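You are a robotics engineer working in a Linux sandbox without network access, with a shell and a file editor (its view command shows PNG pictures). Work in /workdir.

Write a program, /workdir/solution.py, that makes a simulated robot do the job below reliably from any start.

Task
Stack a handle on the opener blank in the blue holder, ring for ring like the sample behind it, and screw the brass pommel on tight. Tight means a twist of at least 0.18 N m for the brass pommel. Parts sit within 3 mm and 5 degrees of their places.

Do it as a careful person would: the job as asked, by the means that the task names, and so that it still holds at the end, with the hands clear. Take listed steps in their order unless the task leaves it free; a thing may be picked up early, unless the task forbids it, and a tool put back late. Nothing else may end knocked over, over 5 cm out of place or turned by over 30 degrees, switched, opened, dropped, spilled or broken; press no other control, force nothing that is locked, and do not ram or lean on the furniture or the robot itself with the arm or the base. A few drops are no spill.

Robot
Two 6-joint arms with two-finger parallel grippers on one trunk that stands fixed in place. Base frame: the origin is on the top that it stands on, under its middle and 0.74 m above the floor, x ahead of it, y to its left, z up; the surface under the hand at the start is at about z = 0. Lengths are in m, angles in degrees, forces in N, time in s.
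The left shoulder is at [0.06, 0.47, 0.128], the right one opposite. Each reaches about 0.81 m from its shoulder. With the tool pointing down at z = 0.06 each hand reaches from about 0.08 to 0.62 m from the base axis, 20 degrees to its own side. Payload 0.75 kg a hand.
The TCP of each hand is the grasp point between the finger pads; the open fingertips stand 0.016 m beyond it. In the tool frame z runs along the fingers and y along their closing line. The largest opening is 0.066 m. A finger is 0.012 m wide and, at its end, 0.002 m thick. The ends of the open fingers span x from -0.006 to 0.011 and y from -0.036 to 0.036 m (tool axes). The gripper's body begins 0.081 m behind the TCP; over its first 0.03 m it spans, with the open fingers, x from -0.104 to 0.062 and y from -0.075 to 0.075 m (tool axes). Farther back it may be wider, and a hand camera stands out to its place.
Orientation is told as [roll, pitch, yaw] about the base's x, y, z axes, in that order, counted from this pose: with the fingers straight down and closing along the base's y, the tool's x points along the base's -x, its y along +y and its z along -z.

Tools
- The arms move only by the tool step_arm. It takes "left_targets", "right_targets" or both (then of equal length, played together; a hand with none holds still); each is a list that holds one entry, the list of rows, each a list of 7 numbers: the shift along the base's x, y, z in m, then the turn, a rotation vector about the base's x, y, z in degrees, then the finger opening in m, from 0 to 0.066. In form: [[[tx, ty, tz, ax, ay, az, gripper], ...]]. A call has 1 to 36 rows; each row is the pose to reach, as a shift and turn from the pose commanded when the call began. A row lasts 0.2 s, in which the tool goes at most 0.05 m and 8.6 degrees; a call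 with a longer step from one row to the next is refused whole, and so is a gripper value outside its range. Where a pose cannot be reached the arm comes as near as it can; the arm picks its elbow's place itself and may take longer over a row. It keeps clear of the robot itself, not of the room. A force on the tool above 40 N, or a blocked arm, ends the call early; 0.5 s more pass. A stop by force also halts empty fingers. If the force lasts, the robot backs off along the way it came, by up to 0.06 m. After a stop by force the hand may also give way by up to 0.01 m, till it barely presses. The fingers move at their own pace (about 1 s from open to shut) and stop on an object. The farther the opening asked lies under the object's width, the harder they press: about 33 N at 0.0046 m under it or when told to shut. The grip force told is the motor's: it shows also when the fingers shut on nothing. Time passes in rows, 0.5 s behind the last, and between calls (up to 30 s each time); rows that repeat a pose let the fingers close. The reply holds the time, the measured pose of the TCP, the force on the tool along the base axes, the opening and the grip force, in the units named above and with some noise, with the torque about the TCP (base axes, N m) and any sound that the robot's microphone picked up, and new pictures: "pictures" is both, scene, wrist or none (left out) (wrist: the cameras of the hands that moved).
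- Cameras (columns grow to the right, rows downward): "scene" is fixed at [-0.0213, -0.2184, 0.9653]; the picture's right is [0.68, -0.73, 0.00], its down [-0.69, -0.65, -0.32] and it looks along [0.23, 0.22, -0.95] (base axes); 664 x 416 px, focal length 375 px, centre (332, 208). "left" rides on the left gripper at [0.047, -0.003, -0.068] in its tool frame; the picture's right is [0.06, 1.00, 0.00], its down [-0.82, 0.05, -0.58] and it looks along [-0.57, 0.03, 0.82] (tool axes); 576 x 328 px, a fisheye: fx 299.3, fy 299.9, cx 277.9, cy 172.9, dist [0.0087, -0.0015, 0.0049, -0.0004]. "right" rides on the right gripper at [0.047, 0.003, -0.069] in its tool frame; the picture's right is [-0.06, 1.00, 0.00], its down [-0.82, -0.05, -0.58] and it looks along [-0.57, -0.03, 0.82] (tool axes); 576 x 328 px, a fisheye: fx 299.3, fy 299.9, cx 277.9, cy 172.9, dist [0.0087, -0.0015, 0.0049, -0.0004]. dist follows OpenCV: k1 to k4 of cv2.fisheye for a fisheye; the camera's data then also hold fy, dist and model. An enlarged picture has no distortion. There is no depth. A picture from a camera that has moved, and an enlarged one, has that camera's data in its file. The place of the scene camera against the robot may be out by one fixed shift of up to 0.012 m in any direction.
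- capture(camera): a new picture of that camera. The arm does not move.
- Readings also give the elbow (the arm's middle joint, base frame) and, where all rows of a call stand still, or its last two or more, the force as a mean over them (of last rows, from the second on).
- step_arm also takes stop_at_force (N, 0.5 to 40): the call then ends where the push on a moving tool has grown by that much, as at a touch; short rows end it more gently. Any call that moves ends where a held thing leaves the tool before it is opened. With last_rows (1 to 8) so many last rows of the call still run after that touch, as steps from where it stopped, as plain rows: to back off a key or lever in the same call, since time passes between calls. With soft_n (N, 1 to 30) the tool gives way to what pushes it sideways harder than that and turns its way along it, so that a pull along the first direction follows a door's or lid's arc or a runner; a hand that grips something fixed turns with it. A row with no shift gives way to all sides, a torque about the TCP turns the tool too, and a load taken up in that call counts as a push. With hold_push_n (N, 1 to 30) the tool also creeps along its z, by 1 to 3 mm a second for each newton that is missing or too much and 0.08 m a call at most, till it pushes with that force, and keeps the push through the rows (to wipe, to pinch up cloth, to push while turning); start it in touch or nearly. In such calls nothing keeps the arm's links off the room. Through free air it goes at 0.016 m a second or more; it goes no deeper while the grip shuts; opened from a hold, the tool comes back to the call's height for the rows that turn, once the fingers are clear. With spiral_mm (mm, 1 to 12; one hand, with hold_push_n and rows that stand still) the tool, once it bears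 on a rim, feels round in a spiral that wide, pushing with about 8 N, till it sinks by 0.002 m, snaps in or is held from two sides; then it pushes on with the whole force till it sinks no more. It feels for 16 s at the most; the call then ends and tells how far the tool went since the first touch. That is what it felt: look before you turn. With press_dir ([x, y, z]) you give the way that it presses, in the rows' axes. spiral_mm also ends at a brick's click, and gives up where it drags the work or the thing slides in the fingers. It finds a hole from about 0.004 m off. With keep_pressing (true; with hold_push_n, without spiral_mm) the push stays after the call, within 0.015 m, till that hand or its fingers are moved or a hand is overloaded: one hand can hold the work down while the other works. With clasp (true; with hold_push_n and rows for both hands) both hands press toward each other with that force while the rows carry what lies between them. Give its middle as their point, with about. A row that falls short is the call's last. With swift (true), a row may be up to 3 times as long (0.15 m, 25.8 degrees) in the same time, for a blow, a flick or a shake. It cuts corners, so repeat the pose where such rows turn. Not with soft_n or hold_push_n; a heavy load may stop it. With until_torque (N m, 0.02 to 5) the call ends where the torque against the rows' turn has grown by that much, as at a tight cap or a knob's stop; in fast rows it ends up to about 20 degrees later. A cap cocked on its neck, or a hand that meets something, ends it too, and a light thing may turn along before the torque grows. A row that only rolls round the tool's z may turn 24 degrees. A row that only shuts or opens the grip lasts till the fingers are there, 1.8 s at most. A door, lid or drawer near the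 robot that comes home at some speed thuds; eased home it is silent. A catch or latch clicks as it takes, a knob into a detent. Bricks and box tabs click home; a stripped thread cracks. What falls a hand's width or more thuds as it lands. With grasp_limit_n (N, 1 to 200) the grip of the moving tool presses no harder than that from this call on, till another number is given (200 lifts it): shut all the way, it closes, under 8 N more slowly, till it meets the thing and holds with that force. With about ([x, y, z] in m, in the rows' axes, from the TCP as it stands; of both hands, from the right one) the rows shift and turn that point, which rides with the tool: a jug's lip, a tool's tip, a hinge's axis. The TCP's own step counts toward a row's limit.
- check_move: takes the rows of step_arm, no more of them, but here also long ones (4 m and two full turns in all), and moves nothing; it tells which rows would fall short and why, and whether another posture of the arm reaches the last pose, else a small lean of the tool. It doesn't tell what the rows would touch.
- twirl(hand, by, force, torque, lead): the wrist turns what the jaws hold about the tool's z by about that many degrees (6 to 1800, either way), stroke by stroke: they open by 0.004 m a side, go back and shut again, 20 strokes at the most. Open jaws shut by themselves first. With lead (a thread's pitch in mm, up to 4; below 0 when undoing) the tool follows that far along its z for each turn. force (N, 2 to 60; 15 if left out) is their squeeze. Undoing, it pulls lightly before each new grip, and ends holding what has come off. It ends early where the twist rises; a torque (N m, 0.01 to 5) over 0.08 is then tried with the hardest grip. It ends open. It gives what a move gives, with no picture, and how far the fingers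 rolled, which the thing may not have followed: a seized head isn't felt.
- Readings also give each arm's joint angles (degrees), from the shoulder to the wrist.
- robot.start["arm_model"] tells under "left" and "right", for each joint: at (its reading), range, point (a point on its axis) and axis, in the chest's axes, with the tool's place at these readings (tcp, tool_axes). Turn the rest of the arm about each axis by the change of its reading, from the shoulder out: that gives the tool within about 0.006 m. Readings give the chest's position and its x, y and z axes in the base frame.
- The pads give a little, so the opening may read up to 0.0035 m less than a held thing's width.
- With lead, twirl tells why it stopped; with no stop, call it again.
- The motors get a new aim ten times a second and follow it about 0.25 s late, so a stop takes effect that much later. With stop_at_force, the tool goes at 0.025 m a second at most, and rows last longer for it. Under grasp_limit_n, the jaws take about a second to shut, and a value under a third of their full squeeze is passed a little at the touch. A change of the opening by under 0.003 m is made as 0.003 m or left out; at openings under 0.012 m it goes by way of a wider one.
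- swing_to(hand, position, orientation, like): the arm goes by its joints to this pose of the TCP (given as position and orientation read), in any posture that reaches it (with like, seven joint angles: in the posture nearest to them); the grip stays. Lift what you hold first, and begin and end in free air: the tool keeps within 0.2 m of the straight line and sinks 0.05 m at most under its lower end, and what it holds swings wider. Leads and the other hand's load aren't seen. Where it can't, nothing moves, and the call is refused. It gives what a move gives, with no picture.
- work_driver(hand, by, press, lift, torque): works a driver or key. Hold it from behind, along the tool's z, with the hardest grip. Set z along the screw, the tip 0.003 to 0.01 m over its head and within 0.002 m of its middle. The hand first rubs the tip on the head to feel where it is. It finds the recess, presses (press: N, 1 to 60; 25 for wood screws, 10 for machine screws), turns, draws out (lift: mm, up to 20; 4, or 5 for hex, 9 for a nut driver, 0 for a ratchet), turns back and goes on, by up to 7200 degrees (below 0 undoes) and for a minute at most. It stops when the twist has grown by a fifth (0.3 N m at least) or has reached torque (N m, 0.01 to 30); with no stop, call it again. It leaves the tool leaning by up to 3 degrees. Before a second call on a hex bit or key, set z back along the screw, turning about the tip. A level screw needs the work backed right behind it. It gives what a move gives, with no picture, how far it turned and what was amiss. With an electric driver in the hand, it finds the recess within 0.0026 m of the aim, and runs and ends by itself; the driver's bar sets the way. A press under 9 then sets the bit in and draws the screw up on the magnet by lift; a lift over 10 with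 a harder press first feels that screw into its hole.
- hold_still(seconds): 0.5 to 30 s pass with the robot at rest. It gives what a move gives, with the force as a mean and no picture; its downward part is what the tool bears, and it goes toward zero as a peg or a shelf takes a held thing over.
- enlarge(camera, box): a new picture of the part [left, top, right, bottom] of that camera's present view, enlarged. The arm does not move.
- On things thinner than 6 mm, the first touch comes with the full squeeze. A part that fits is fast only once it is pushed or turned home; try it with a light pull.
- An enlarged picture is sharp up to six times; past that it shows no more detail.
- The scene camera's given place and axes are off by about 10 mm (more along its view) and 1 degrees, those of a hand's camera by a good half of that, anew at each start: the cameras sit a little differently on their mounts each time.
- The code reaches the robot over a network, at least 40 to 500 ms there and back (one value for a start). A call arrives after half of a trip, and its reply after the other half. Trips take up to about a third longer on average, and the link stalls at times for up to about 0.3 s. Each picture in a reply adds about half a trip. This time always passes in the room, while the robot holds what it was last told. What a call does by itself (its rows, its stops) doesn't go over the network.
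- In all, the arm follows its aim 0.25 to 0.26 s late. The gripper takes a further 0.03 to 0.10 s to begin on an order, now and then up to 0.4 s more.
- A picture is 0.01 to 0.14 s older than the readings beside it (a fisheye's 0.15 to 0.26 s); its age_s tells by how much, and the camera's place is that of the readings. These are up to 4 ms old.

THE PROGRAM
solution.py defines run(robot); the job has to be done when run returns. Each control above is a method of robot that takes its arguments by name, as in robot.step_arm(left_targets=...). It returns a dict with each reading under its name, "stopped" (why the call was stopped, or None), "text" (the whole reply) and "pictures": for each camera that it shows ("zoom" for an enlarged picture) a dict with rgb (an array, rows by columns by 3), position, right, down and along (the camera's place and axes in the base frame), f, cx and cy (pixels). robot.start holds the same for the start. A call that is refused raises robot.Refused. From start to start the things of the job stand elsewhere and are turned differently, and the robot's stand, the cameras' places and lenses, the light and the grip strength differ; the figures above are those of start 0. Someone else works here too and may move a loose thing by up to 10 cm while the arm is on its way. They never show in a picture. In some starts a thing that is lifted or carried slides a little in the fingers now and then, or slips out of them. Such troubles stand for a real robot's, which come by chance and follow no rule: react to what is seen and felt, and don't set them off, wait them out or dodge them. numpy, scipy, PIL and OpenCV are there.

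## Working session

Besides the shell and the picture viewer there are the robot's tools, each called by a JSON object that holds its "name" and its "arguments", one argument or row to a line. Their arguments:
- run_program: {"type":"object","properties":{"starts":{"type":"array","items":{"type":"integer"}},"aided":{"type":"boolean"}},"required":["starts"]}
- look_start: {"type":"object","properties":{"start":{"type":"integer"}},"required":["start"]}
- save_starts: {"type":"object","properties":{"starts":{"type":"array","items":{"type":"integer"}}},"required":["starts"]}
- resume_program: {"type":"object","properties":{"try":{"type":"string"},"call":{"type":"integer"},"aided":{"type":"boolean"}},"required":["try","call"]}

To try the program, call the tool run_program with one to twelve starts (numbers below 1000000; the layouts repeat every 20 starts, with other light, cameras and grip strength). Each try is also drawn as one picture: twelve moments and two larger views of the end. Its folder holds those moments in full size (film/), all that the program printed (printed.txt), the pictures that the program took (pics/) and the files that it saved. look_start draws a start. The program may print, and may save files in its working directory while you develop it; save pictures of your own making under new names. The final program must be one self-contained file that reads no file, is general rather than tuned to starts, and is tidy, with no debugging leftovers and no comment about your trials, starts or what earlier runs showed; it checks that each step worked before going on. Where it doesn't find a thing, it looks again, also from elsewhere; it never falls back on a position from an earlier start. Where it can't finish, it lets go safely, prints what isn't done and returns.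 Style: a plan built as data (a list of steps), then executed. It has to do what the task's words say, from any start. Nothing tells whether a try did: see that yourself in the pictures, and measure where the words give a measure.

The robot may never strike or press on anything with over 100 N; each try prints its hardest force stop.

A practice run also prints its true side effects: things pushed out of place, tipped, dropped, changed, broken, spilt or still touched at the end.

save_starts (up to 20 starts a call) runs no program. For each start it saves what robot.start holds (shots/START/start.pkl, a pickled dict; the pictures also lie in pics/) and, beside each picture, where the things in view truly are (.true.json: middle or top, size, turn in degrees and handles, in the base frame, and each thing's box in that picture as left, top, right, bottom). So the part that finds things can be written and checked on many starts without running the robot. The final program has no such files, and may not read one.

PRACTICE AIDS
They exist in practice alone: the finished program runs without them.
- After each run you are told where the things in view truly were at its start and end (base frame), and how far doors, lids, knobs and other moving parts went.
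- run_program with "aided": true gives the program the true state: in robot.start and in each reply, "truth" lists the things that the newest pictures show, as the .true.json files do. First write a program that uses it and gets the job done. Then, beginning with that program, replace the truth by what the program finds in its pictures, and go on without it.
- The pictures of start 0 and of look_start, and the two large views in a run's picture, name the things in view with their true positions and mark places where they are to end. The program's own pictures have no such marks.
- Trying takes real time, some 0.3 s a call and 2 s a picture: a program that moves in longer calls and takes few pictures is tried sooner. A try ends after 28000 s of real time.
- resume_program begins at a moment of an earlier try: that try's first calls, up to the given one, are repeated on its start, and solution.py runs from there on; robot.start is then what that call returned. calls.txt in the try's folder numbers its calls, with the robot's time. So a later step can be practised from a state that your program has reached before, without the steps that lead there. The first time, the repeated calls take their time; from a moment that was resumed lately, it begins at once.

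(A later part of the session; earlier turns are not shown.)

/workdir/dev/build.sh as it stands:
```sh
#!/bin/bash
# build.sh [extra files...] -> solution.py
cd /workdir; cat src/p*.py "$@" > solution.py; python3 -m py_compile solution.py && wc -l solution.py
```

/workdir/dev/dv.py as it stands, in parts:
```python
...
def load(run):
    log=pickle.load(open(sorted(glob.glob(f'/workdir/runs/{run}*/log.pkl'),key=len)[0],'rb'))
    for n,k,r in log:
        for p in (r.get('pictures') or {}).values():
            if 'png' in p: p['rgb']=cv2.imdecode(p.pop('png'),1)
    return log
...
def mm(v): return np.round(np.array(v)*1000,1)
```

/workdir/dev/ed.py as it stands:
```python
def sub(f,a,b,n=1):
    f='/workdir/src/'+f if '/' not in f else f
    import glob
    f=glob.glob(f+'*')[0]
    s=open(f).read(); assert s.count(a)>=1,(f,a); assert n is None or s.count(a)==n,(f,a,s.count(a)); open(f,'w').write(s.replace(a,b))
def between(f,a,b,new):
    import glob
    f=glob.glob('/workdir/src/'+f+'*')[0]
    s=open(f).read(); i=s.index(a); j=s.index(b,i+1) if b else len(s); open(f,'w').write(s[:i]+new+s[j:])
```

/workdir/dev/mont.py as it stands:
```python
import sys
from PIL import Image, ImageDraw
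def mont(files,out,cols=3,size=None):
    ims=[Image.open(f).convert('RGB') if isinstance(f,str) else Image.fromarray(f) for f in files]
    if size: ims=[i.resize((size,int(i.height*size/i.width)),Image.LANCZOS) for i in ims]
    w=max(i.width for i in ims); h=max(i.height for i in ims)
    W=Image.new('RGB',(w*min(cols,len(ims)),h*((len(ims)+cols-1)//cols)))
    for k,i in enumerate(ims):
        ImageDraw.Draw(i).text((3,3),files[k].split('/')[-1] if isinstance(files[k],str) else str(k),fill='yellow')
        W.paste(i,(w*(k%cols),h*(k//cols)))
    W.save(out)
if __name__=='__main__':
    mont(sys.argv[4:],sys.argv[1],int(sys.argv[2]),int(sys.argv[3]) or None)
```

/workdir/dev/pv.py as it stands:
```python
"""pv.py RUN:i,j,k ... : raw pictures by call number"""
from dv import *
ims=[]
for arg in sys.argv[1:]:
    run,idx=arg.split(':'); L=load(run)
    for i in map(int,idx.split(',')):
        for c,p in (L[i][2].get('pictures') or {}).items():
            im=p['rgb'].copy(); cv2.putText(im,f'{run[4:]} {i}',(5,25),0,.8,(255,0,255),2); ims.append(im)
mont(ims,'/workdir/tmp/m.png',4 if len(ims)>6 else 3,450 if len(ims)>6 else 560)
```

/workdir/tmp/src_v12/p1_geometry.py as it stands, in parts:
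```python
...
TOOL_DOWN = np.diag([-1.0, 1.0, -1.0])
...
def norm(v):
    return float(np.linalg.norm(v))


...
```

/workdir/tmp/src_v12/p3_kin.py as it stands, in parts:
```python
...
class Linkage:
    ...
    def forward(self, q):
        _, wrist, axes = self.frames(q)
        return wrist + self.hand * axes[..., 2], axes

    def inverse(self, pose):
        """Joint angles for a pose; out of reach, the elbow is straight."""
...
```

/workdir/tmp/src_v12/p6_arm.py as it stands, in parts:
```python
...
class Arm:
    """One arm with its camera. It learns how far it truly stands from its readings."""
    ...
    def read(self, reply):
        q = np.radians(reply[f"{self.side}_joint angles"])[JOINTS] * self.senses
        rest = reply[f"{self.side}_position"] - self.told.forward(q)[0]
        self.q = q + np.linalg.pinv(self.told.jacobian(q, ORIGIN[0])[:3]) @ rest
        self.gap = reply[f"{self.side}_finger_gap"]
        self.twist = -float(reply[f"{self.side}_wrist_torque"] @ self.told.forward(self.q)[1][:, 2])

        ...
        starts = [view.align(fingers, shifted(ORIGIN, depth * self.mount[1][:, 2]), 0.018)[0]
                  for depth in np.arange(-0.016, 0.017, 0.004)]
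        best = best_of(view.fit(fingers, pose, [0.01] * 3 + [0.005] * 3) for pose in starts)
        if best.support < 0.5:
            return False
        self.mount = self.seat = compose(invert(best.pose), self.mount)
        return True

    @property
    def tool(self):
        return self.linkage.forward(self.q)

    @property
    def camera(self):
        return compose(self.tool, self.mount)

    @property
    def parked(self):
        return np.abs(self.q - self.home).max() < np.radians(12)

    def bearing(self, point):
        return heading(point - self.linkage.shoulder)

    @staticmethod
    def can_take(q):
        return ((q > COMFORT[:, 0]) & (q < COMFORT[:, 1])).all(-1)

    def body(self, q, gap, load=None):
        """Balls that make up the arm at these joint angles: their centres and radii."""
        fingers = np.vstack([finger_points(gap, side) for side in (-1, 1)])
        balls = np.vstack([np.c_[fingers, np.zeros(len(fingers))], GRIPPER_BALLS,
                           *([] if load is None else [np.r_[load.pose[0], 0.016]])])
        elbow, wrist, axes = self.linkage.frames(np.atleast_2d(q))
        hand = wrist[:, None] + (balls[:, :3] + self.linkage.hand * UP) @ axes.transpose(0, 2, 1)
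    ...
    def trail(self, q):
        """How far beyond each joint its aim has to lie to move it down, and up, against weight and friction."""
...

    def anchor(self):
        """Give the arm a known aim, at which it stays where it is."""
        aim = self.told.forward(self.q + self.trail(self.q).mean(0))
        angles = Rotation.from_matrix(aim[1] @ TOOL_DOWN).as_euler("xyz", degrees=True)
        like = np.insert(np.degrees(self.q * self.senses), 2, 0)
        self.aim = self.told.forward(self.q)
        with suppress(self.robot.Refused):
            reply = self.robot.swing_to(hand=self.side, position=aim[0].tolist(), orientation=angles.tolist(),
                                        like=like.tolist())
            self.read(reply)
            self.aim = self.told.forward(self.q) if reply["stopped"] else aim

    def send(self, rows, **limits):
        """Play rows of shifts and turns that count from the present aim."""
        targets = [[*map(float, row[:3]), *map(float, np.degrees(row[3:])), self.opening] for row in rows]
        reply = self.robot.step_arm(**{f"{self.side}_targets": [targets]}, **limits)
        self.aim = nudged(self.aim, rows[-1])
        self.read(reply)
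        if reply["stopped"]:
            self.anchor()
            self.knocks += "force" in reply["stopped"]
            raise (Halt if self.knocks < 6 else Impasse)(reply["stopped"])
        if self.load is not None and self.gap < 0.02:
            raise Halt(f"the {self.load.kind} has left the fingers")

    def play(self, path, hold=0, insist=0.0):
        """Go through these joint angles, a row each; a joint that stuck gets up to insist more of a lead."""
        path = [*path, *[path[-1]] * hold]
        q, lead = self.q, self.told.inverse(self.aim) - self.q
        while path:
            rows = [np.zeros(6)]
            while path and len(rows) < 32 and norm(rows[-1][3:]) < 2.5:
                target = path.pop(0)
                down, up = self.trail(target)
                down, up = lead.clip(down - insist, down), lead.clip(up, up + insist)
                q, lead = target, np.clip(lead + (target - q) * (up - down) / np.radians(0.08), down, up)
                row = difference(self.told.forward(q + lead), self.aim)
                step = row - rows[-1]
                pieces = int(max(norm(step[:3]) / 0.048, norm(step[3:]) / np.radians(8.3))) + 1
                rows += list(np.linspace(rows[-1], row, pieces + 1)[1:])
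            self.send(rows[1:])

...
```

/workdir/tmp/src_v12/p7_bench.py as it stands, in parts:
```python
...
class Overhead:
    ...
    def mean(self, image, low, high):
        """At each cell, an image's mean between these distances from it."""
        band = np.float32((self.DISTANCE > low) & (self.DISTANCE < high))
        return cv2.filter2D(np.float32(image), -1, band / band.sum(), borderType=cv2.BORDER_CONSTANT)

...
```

```bash
cd /workdir/dev; export OMP_NUM_THREADS=1; python3 - <<'E'
from dv import *
for f in 'ab':
    for run,X in pickle.load(open(f'../tmp/d33_{f}.pkl','rb')).items():
        if '67' in run: 
            print(run,[(int(x[0]),round(x[3],1)) for x in X if 165<x[0]<215]); continue
        L=load(run)
        for x in X[X[:,3]>3]:
            i=int(x[0]); s='left' if x[1] else 'right'
            j=next(j for j in range(i,-1,-1) if s+'_position' in L[j][2]); r=L[j][2]
            print(run,i,s[0],'n',int(x[2]),'%.1f'%x[3],x[5:11].round(1),mm(r[s+'_position']),'gap %.0f'%(r[s+'_finger_gap']*1000),'prev',L[j][0],len(L[j][1].get(s+'_targets',[[]])[0]),np.round(r[s+'_contact_force']))
E
```

```text
037_start61 306 r n 6 6.9 [ 0.5  0.4  0.1  0.3 -0.7  0.3] [206.6  -5.   15. ] gap 41 prev step_arm 1 [ 3. -2. 13.]
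037_start63 179 l n 1 4.0 [ 0.   0.   0.6  0.1 -0.4 -0.1] [ 289.4 -106.9  215.1] gap 24 prev step_arm 5 [-0. -1.  1.]
037_start67 [(166, np.float64(1.2)), (168, np.float64(0.5)), (170, np.float64(0.0)), (171, np.float64(1.8)), (172, np.float64(2.5)), (173, np.float64(3.2)), (175, np.float64(5.0)), (176, np.float64(2.5)), (178, np.float64(3.9)), (179, np.float64(4.2)), (180, np.float64(4.5)), (181, np.float64(4.4)), (182, np.float64(4.2)), (183, np.float64(4.1)), (185, np.float64(4.9)), (188, np.float64(3.4)), (189, np.float64(5.8)), (191, np.float64(5.1)), (194, np.float64(5.0)), (195, np.float64(5.1)), (196, np.float64(5.1)), (197, np.float64(4.3)), (198, np.float64(4.1)), (199, np.float64(3.9)), (200, np.float64(3.7)), (202, np.float64(5.3)), (203, np.float64(3.2)), (205, np.float64(5.3)), (206, np.float64(5.1)), (207, np.float64(4.7)), (208, np.float64(3.9)), (209, np.float64(3.9)), (210, np.float64(4.7)), (211, np.float64(4.0)), (212, np.float64(4.2)), (214, np.float64(4.7))]
037_start69 305 l n 31 3.9 [ 0.  -0.5  0.   0.   0.   0. ] [130.6  -5.4  43.3] gap 25 prev step_arm 5 [-0.  1. -5.]
037_start72 21 r n 14 3.5 [-0.3  0.3  0.  -0.1  0.  -0.1] [357.8 -70.6 232.8] gap 66 prev step_arm 7 [ 1. -0.  2.]
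037_start72 84 r n 1 3.0 [ 0.2  0.   0.3  0.3 -0.  -0.2] [ 243.9 -145.4   35.1] gap 42 prev step_arm 1 [ 0. -0.  4.]
037_start72 175 r n 10 3.4 [-0.2  0.4  0.   0.6 -0.  -0.5] [ 289.5 -100.2   68.5] gap 42 prev step_arm 8 [1. 1. 4.]
037_start72 202 r n 6 4.1 [ 0.   0.   0.7  0.1 -0.6  0. ] [294.9  59.4 230.5] gap 24 prev step_arm 16 [ 5. 10.  4.]
037_start72 305 r n 5 5.5 [ 0.2  0.   0.6  0.5  0.  -0.3] [141.3   1.7  16.7] gap 41 prev step_arm 1 [5. 7. 8.]
037_start72 306 r n 20 4.1 [ 0.  -0.5  0.   0.   0.  -0.1] [138.2   2.2  49.6] gap 42 prev step_arm 5 [-0. -1. -4.]
037_start72 309 l n 7 4.7 [ 0.   0.   0.8  0.  -0.4  0. ] [134.2 -17.3  52.7] gap 40 prev step_arm 22 [-0. -2.  2.]
037_start73 295 r n 20 3.8 [ 0.   0.  -0.7  0.   0.4  0.1] [302.4   8.3  55.5] gap 42 prev step_arm 5 [-1. -1. -5.]
037_start73 304 l n 29 4.5 [ 0.  -0.5  0.  -0.   0.1  0. ] [302.9   7.7  44.5] gap 25 prev step_arm 5 [-0. -1. -5.]
037_start73 307 l n 5 3.2 [-0.1 -0.4  0.   0.  -0.2 -0.2] [209.   67.2 221.8] gap 25 prev step_arm 5 [  4. -11.   2.]
037_start74 291 l n 13 3.8 [ 0.  -0.1  0.6  0.3  0.  -0.1] [224.4  69.  209.5] gap 40 prev step_arm 4 [ 3. -7.  2.]
037_start76 22 l n 12 3.0 [0.8 0.  0.  0.1 0.  0.7] [276.6 467.6 306.8] gap 66 prev step_arm 0 [ 2. -1.  1.]
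037_start76 24 l n 9 3.3 [-0.1  0.5  0.   0.   0.   0. ] [355.5 196.   60.9] gap 42 prev step_arm 13 [ 2. -1.  4.]
037_start76 41 r n 15 3.9 [-0.6 -0.5  0.7  0.  -0.1 -0.7] [ 278.3 -467.7  309.9] gap 66 prev step_arm 0 [2. 0. 0.]
037_start76 166 r n 7 3.3 [ 0.   0.   0.6  0.1 -0.3  0. ] [206.7   5.7 238.6] gap 24 prev step_arm 17 [2. 4. 4.]
037_start76 314 l n 37 3.1 [ 0.  -0.1 -0.4  0.   0.4  0. ] [108.7  25.8  54.2] gap 25 prev step_arm 5 [ 0.  1. -6.]
037_start77 285 l n 1 4.5 [ 0.1  0.   0.8  0.  -0.7 -0.1] [273.3 -59.8  43.3] gap 42 prev step_arm 5 [ 1. -2.  3.]
037_start77 288 l n 27 5.0 [ 0.   0.  -0.9  0.   0.6  0. ] [274.3 -58.6  63.1] gap 25 prev step_arm 5 [ 0.  0. -3.]
037_start79 62 l n 9 4.3 [-0.2 -0.9  0.1  0.   0.1  0. ] [ 40.3 174.8  64. ] gap 42 prev step_arm 8 [ 0. -8. -1.]
037_start79 81 r n 9 3.3 [ 0.8  0.4  0.2 -0.5 -1.   1.1] [  81.8 -200.7   72.8] gap 42 prev step_arm 16 [-0. -0.  5.]
037_start79 91 r n 1 3.7 [ 0.   0.  -0.6  0.1  0.2  0.1] [194.5   0.1 219.9] gap 25 prev step_arm 1 [-1. -2. -4.]
037_start79 179 r n 7 3.0 [ 0.1 -0.3  0.  -0.2  0.   0.1] [373.2 -19.4  55.3] gap 42 prev step_arm 12 [ 6.  9. -2.]
036_start23 71 r n 5 3.1 [-0.4 -0.2  0.2  0.   0.   0. ] [303.5 -94.9 221.6] gap 25 prev step_arm 10 [5. 7. 1.]
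036_start23 89 r n 6 4.2 [ 0.   0.   0.7  0.  -0.4 -0.1] [306.9 -96.5 231.4] gap 25 prev step_arm 16 [3. 4. 3.]
036_start23 185 l n 1 3.8 [ 0.  -0.3  1.2  0.3 -0.9 -0.3] [ 286.5 -106.4  220.9] gap 24 prev step_arm 5 [  4. -10.   2.]
036_start23 291 r n 1 3.0 [-0.   0.6  0.2  0.  -0.3 -0.1] [ 256.6 -387.    25.4] gap 34 prev step_arm 7 [-2. -1. 13.]
036_start23 292 r n 1 4.9 [-0.2  0.8  0.3  0.1 -0.3 -0.1] [ 256.9 -386.9   25.2] gap 33 prev step_arm 1 [-3.  0. 24.]
036_start23 293 r n 1 5.3 [-0.2  0.8  0.3  0.  -0.3  0. ] [ 256.9 -386.9   25.1] gap 33 prev step_arm 1 [-6.  0. 27.]
036_start23 294 r n 1 5.3 [-0.   0.8  0.3 -0.2 -0.3  0.2] [ 256.9 -386.9   25.1] gap 33 prev step_arm 1 [-5.  0. 26.]
036_start23 295 r n 1 5.3 [ 0.   0.8  0.3 -0.4 -0.3  0.5] [ 256.9 -386.9   25.1] gap 34 prev step_arm 1 [-6.  2. 26.]
036_start23 296 r n 1 5.4 [ 0.   0.8  0.3 -0.5 -0.3  0.5] [ 256.9 -386.9   25.1] gap 34 prev step_arm 1 [-4.  2. 26.]
036_start23 298 r n 5 5.4 [ 0.   0.8  0.3 -0.4 -0.3  0.4] [ 257.  -386.9   25.1] gap 34 prev step_arm 1 [-4.  0. 26.]
```

```bash
cd /workdir/dev; export OMP_NUM_THREADS=1; python3 - <<'E'
from ed import *
between('p6','    def anchor(self):','    def send(self','''    @property
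    def astray(self):
        """Whether the tool stands farther from its supposed aim than weight and friction explain."""
        lead = (self.told.inverse(self.aim) - self.q).clip(*self.trail(self.q))
        return norm(self.aim[0] - self.told.forward(self.q + lead)[0]) > 0.003

    def anchor(self):
        """Give the arm a known aim, at which it stays where it is; the robot may have cut the last one short."""
        aim = self.told.forward(self.q + self.trail(self.q).mean(0))
        angles = Rotation.from_matrix(aim[1] @ TOOL_DOWN).as_euler("xyz", degrees=True)
        like = np.insert(np.degrees(self.q * self.senses), 2, 0)
        with suppress(self.robot.Refused):
            reply = self.robot.swing_to(hand=self.side, position=aim[0].tolist(), orientation=angles.tolist(),
                                        like=like.tolist())
            self.read(reply)
            self.aim = self.told.forward(self.q) if reply["stopped"] else aim

''')
sub('p6','''        if reply["stopped"]:
            self.anchor()
''','''        if reply["stopped"]:
            self.aim = self.told.forward(self.q)
            self.anchor()
''')
sub('p6','''        path = [*path, *[path[-1]] * hold]
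''','''        if self.astray:
            self.anchor()
        path = [*path, *[path[-1]] * hold]
''')
E
cat hyb.py; ls ../runs/037_start67; sed -n 165,180p ../runs/037_start67/calls.txt | cut -c1-150; ls ../tmp/*.py | head -20
```

```text
import pickle as _pk, traceback as _tb, glob as _gl
class _Rec:
    def __init__(s,r):
        s._r=r; s.Refused=r.Refused; s.i=0
        s.old=_pk.load(open(_gl.glob(f'/workdir/runs/{RESUME[0]}/log.pkl')[0],'rb'))[:RESUME[1]+1]; s.log=list(s.old); s.start=s._fat(s.old[0][2])
    def _fat(s,r):
        r=dict(r); r['pictures']={c:{**p,'rgb':cv2.imdecode(p['png'],1)} for c,p in (r.get('pictures') or {}).items()}; return r
    def _slim(s,r):
        r=dict(r); r['pictures']={c:{**{k:v for k,v in p.items() if k!='rgb'},'png':cv2.imencode('.png',p['rgb'])[1]} for c,p in (r.get('pictures') or {}).items()}; return r
    def __getattr__(s,n):
        def f(**k):
            s.i+=1
            if s.i<len(s.old):
                if s.old[s.i][0]!=n: raise SystemError(f'replay diverged at {s.i}: {n}')
                if 'refused' in s.old[s.i][2]: raise s.Refused(s.old[s.i][2]['refused'])
                return s._fat(s.old[s.i][2])
            try: r=getattr(s._r,n)(**k)
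            except s.Refused as e: s.log.append((n,k,{'refused':str(e)})); raise
            s.log.append((n,k,s._slim(r))); return r
        return f
_run=run
def run(robot):
    r=_Rec(robot)
    try: _run(r)
    except Exception: _tb.print_exc()
    finally: _pk.dump(r.log,open('log.pkl','wb'))
calls.txt
film
film.png
log.pkl
pics
printed.txt
solution.py
165 251.4 s enlarge
166 252.8 s step_arm
167 256.0 s step_arm
168 256.1 s enlarge
169 260.4 s step_arm
170 260.5 s enlarge
171 263.0 s step_arm
172 263.8 s step_arm
173 264.6 s step_arm
174 265.4 s step_arm
175 266.4 s step_arm
176 268.4 s step_arm
177 271.4 s step_arm
178 271.5 s enlarge
179 273.4 s step_arm
180 274.2 s step_arm
../tmp/draft.py
../tmp/patch1.py
../tmp/x.py
```

```bash
cd /workdir; cat > tmp/patch2.py <<'E'

RESUME=('037_start67',176)
_astray=Arm.astray.fget
def _a(s):
    r=s.robot.i>=RESUME[1] and _astray(s)
    if r: print('anchor at',s.robot.i,s.side)
    return r
Arm.astray=property(_a)
E
dev/build.sh tmp/patch2.py dev/hyb.py
```

```text
2341 solution.py
```

{"name": "resume_program", "arguments": {
  "try": "037_start67",
  "call": 176
}}

```text
start 67: the program ran to its end; ended at 606 s after 185 calls; force stops 0; side effects: none; picture: runs/038_start67/film.png
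truly, at the start (base frame, m): brass ferrule middle [0.123, 0.253, 0.023], turned -71.0 degrees; black spacer middle [0.108, -0.114, 0.02], turned -60.0 degrees; red spacer middle [0.087, 0.179, 0.02], turned -71.0 degrees; white spacer middle [0.216, -0.186, 0.02], turned -60.0 degrees; leather washer middle [0.159, 0.326, 0.022], turned -71.0 degrees; leather washer middle [0.165, -0.215, 0.022], turned -60.0 degrees; copper ring middle [0.049, 0.289, 0.02], turned -71.0 degrees; maple sleeve middle [0.319, 0.198, 0.01], turned -10.0 degrees; copper ring middle [0.158, -0.085, 0.02], turned -60.0 degrees; leather washer middle [0.197, 0.217, 0.022], turned -71.0 degrees; leather washer middle [0.208, -0.056, 0.022], turned -60.0 degrees; white spacer middle [0.137, -0.164, 0.02], turned -60.0 degrees; blue spacer middle [0.104, 0.308, 0.02], turned -71.0 degrees; black spacer middle [0.178, 0.272, 0.02], turned -71.0 degrees; brass pommel middle [0.237, -0.223, 0.009], turned -119.0 degrees; left ring board middle [0.123, 0.253, 0.011], turned -71.0 degrees
truly, at the end (base frame, m): brass ferrule middle [0.15, 0.1, 0.082], turned -20.0 degrees; black spacer middle [0.15, 0.1, 0.18], turned -84.0 degrees; red spacer middle [0.15, 0.1, 0.094], turned -19.0 degrees; white spacer middle [0.15, 0.1, 0.17], turned -63.0 degrees; leather washer middle [0.15, 0.1, 0.154], turned -151.0 degrees; leather washer middle [0.15, 0.1, 0.106], turned -69.0 degrees; copper ring middle [0.15, 0.1, 0.147], turned -64.0 degrees; maple sleeve middle [0.15, 0.1, 0.135], turned 10.0 degrees; copper ring middle [0.15, 0.1, 0.122], turned -72.0 degrees; leather washer middle [0.15, 0.1, 0.163], turned -37.0 degrees; leather washer middle [0.15, 0.1, 0.115], turned -70.0 degrees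; white spacer middle [0.15, 0.1, 0.099], turned -73.0 degrees; blue spacer middle [0.15, 0.1, 0.175], turned -139.0 degrees; black spacer middle [0.15, 0.1, 0.089], turned -48.0 degrees; brass pommel middle [0.15, 0.1, 0.192], turned 107.0 degrees; left ring board middle [0.123, 0.256, 0.011], turned -71.0 degrees
anchor at 178 left
anchor at 294 right
anchor at 305 left
The handle is stacked and its pommel is tight; the wrist read 0.32 N m.
```

```bash
cd /workdir; grep -n "astray" src/p*.py; cp -r src tmp/src_v13; cd dev; export OMP_NUM_THREADS=1; python3 tr.py 037_start78 20 34 1; python3 pv.py 037_start78:26,34,36,38,40,46
```

```text
src/p6_arm.py:152:    def astray(self):
src/p6_arm.py:184:        if self.astray:
[21 t39] PICK l brass ferrule [115.  208.9  22.5] cost 0.00 tilt 20 mid [4. 0. 8.] tilts [20, 26, 32, 38, 45, 54, 63]
[24 t47] inspect l brass ferrule [115.  208.9  22.5] tilt 0 drift [6.8 7.2 1.1]
[26 t50] inspect l brass ferrule [115.  208.9  22.5] tilt 0 drift [6.2 7.  1.4]
[27 t52] settle True [ 0.2 -0.2  0. ]
[32 t59] !! stack ring 1 (brass ferrule): stopped in row 5 (left hand): the held thing left the tool; the commanded pose is now the measured one
[32 t59] SEARCH ('brass ferrule',) {'thorough': True}
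End 35 step_arm
```

View /workdir/tmp/m.png

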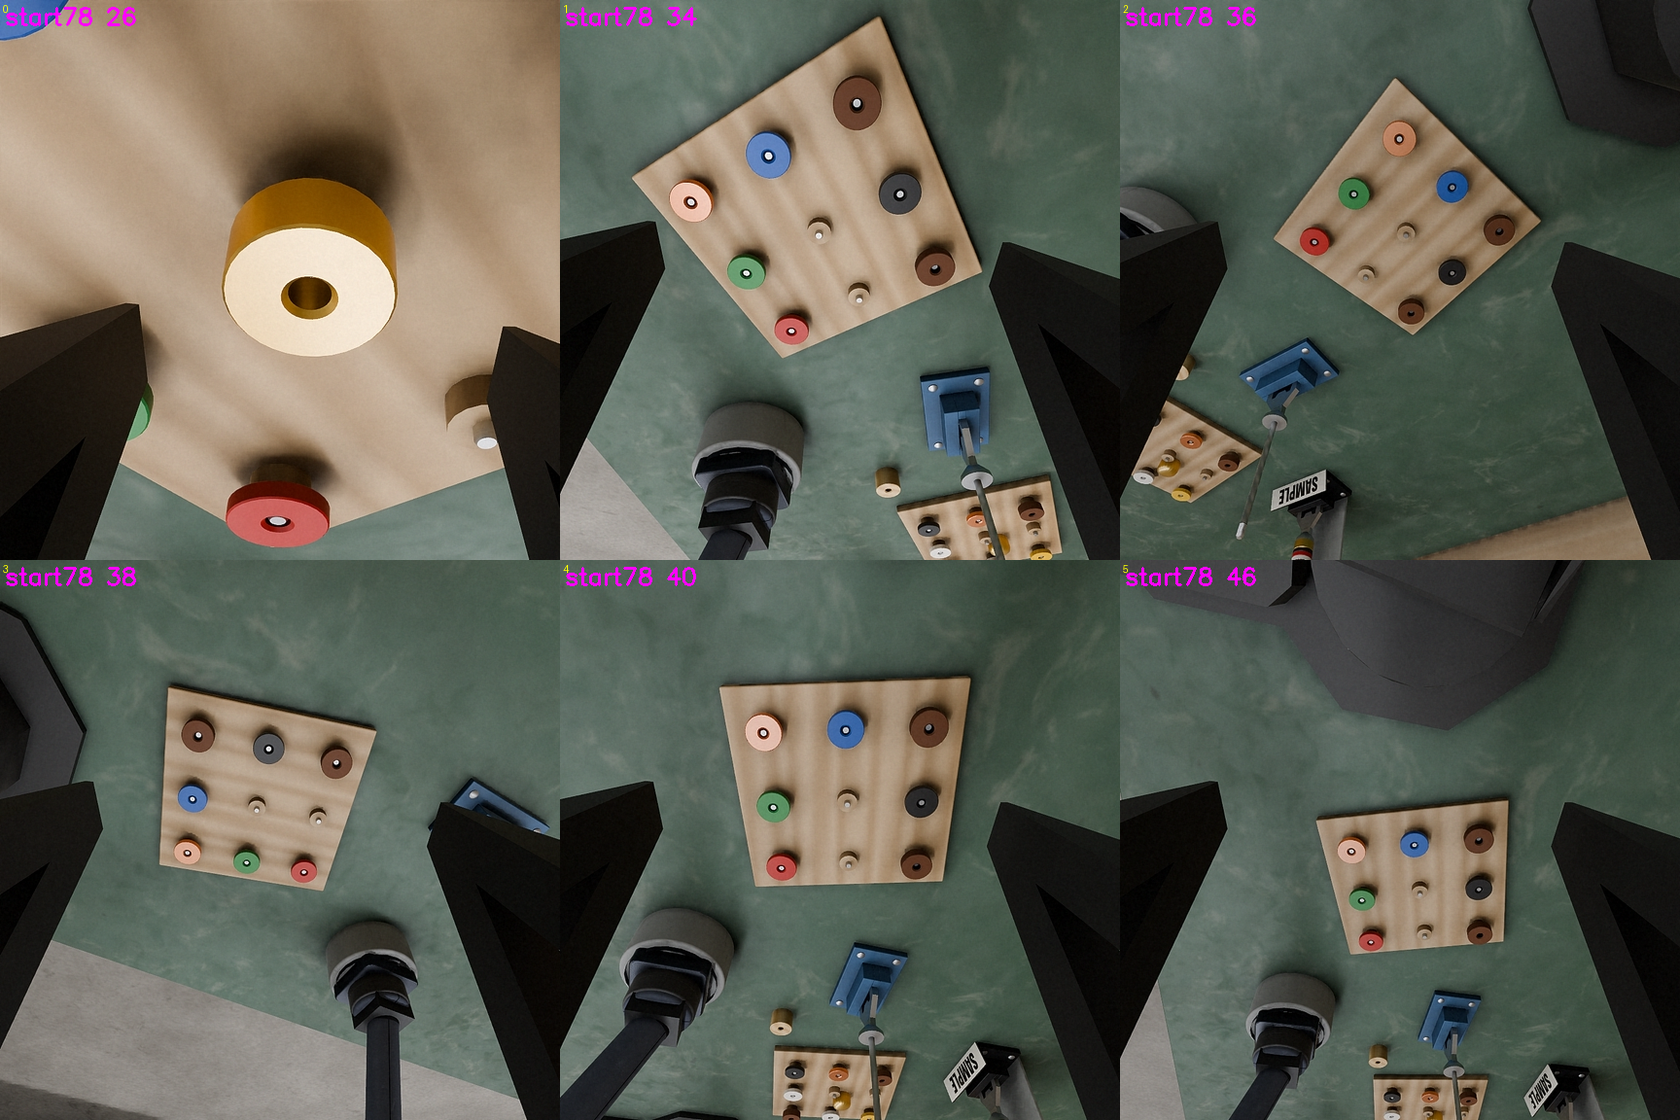

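```bash
cd /workdir; dev/build.sh; python3 - <<'E'
import ast,re,collections
src=open('solution.py').read(); t=ast.parse(src)
words=collections.Counter(re.findall(r'[A-Za-z_][A-Za-z_0-9]*',src))
defs=[]
for n in ast.walk(t):
    if isinstance(n,(ast.FunctionDef,ast.ClassDef)): defs.append(n.name)
    if isinstance(n,ast.Name) and isinstance(n.ctx,ast.Store): defs.append(n.id)
    if isinstance(n,ast.Attribute) and isinstance(n.ctx,ast.Store): defs.append(n.attr)
    if isinstance(n,(ast.Import,ast.ImportFrom)): defs+=[a.asname or a.name for a in n.names]
print('once only:',sorted({d for d in defs if words[d]<2}))
loads={n.attr for n in ast.walk(t) if isinstance(n,ast.Attribute) and isinstance(n.ctx,ast.Load)}
print('attrs never read:',{n.attr for n in ast.walk(t) if isinstance(n,ast.Attribute) and isinstance(n.ctx,ast.Store)}-loads)
for f in ast.walk(t):
    if isinstance(f,ast.FunctionDef):
        ld={n.id for n in ast.walk(f) if isinstance(n,ast.Name) and isinstance(n.ctx,ast.Load)}
        st={n.id for n in ast.walk(f) if isinstance(n,ast.Name) and isinstance(n.ctx,ast.Store)}|{a.arg for a in f.args.args}
        un=st-ld-{'_','self','cls'}
        if un: print('unused in',f.name,un)
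print('long:',[i+1 for i,l in enumerate(src.split('\n')) if len(l)>120],'trailing:',[i+1 for i,l in enumerate(src.split('\n')) if l!=l.rstrip()])
E
grep -n "print(\|open(\|pickle\|truth\|import \|TODO\|debug" solution.py; grep -n "^ *#" solution.py; python3 - <<'E'
import re
s=open('/workdir/solution.py').read()
for m in re.finditer(r'\n+(?=# -----)',s): print(len(m.group())-1,s[m.end()+66:m.end()+100].split('\n')[0])
E
```

```text
2306 solution.py
once only: []
attrs never read: set()
unused in pattern_scores {'score'}
long: [] trailing: []
6:from collections import Counter
7:from contextlib import suppress
8:from copy import copy
9:from dataclasses import dataclass, field, replace
10:from functools import cached_property, lru_cache
11:from itertools import dropwhile, product
13:import cv2
14:import numpy as np
15:from scipy.optimize import least_squares
16:from scipy.spatial.transform import Rotation
2283:            print(f"{step.aim}: {setback}")
2304:        print("Not done: " + "; ".join(undone))
2306:        print(f"The handle is stacked and its pommel is tight; the wrist read {max(job.twists):.2f} N m.")
19:# ---------------------------------------------------------------- geometry
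98:# An outline is a pair of arrays: points on a body's visible edges, and the
99:# edges' directions there. The eye is given in the body's own frame.
147:# ---------------------------------------------------------------- pictures
329:# ---------------------------------------------------------------- the arm's linkage
388:# ---------------------------------------------------------------- what the things look like
403:# A tone is a hue in degrees, a saturation and a log brightness against the table's.
404:# Each surface has a range of each: glare makes it paler and brighter.
444:# Tones that give a part away from afar, and those of the table, the holder and the wood in light or shade.
449:# The usual colours of the table and of the flanks in a finished handle, where the metals mirror the table.
567:# ---------------------------------------------------------------- finding things in a picture
570:# Gains for red, green and blue, one of which should undo a camera's colour cast.
629:# ---------------------------------------------------------------- the arm
670:# Balls (x, y, z, radius) in the tool's frame round the rail, the cameras and the wrist.
681:    # Joint offsets, shoulder shift, link lengths, and the camera's shift and turn.
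895:# ---------------------------------------------------------------- what stands on the table
898:# The robot's mast leans back: how far ahead it reaches, up to which height.
1301:# ---------------------------------------------------------------- looking round
1613:# ---------------------------------------------------------------- taking parts up
1620:# Leaning farther than this, the gripper's body would reach the table before the fingers.
1928:# ---------------------------------------------------------------- building the handle
1930:# Twists in N m; the doubt covers the friction and the noise in the wrist's reading.
2244:# ---------------------------------------------------------------- the plan
2  geometry
2  pictures
2  the arm's linkage
2  what the things look like
2  finding things in a picture
2  the arm
2  what stands on the table
1  looking round
1  taking parts up
2  building the handle
2  the plan
```

```bash
cd /workdir; sed -i '1i\\' src/p8_survey.py src/p9_hands.py; dev/build.sh; cp solution.py tmp/final_v14.py; cp -r src tmp/src_v14; md5sum solution.py; grep -n -B3 "looking round$\|taking parts up$" solution.py; tail -22 solution.py
```

```text
2308 solution.py
800c07d04b0c2ff895c5aa2f9cbc1234  solution.py
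1299-    return kinds if doubt < min(230, rival - 4) else None
1300-
1301-
1302:# ---------------------------------------------------------------- looking round
--
1612-        return None, None
1613-
1614-
1615:# ---------------------------------------------------------------- taking parts up
            if isinstance(setback, Impasse):
                break
    return False


def execute(job, plan):
    """Do the steps in their order; return the aims of those left undone."""
    return [step.aim for step in dropwhile(lambda step: attempt(job, step), plan)]


def run(robot):
    job = Job(robot)
    undone = execute(job, looking_plan(job))
    if undone:
        undone += ["stack the rings", "screw the pommel on"]
    else:
        undone = execute(job, building_plan(job))
    undone += execute(job, [Step("clear the hands", job.clear_hands)])
    if undone:
        print("Not done: " + "; ".join(undone))
    else:
        print(f"The handle is stacked and its pommel is tight; the wrist read {max(job.twists):.2f} N m.")
```

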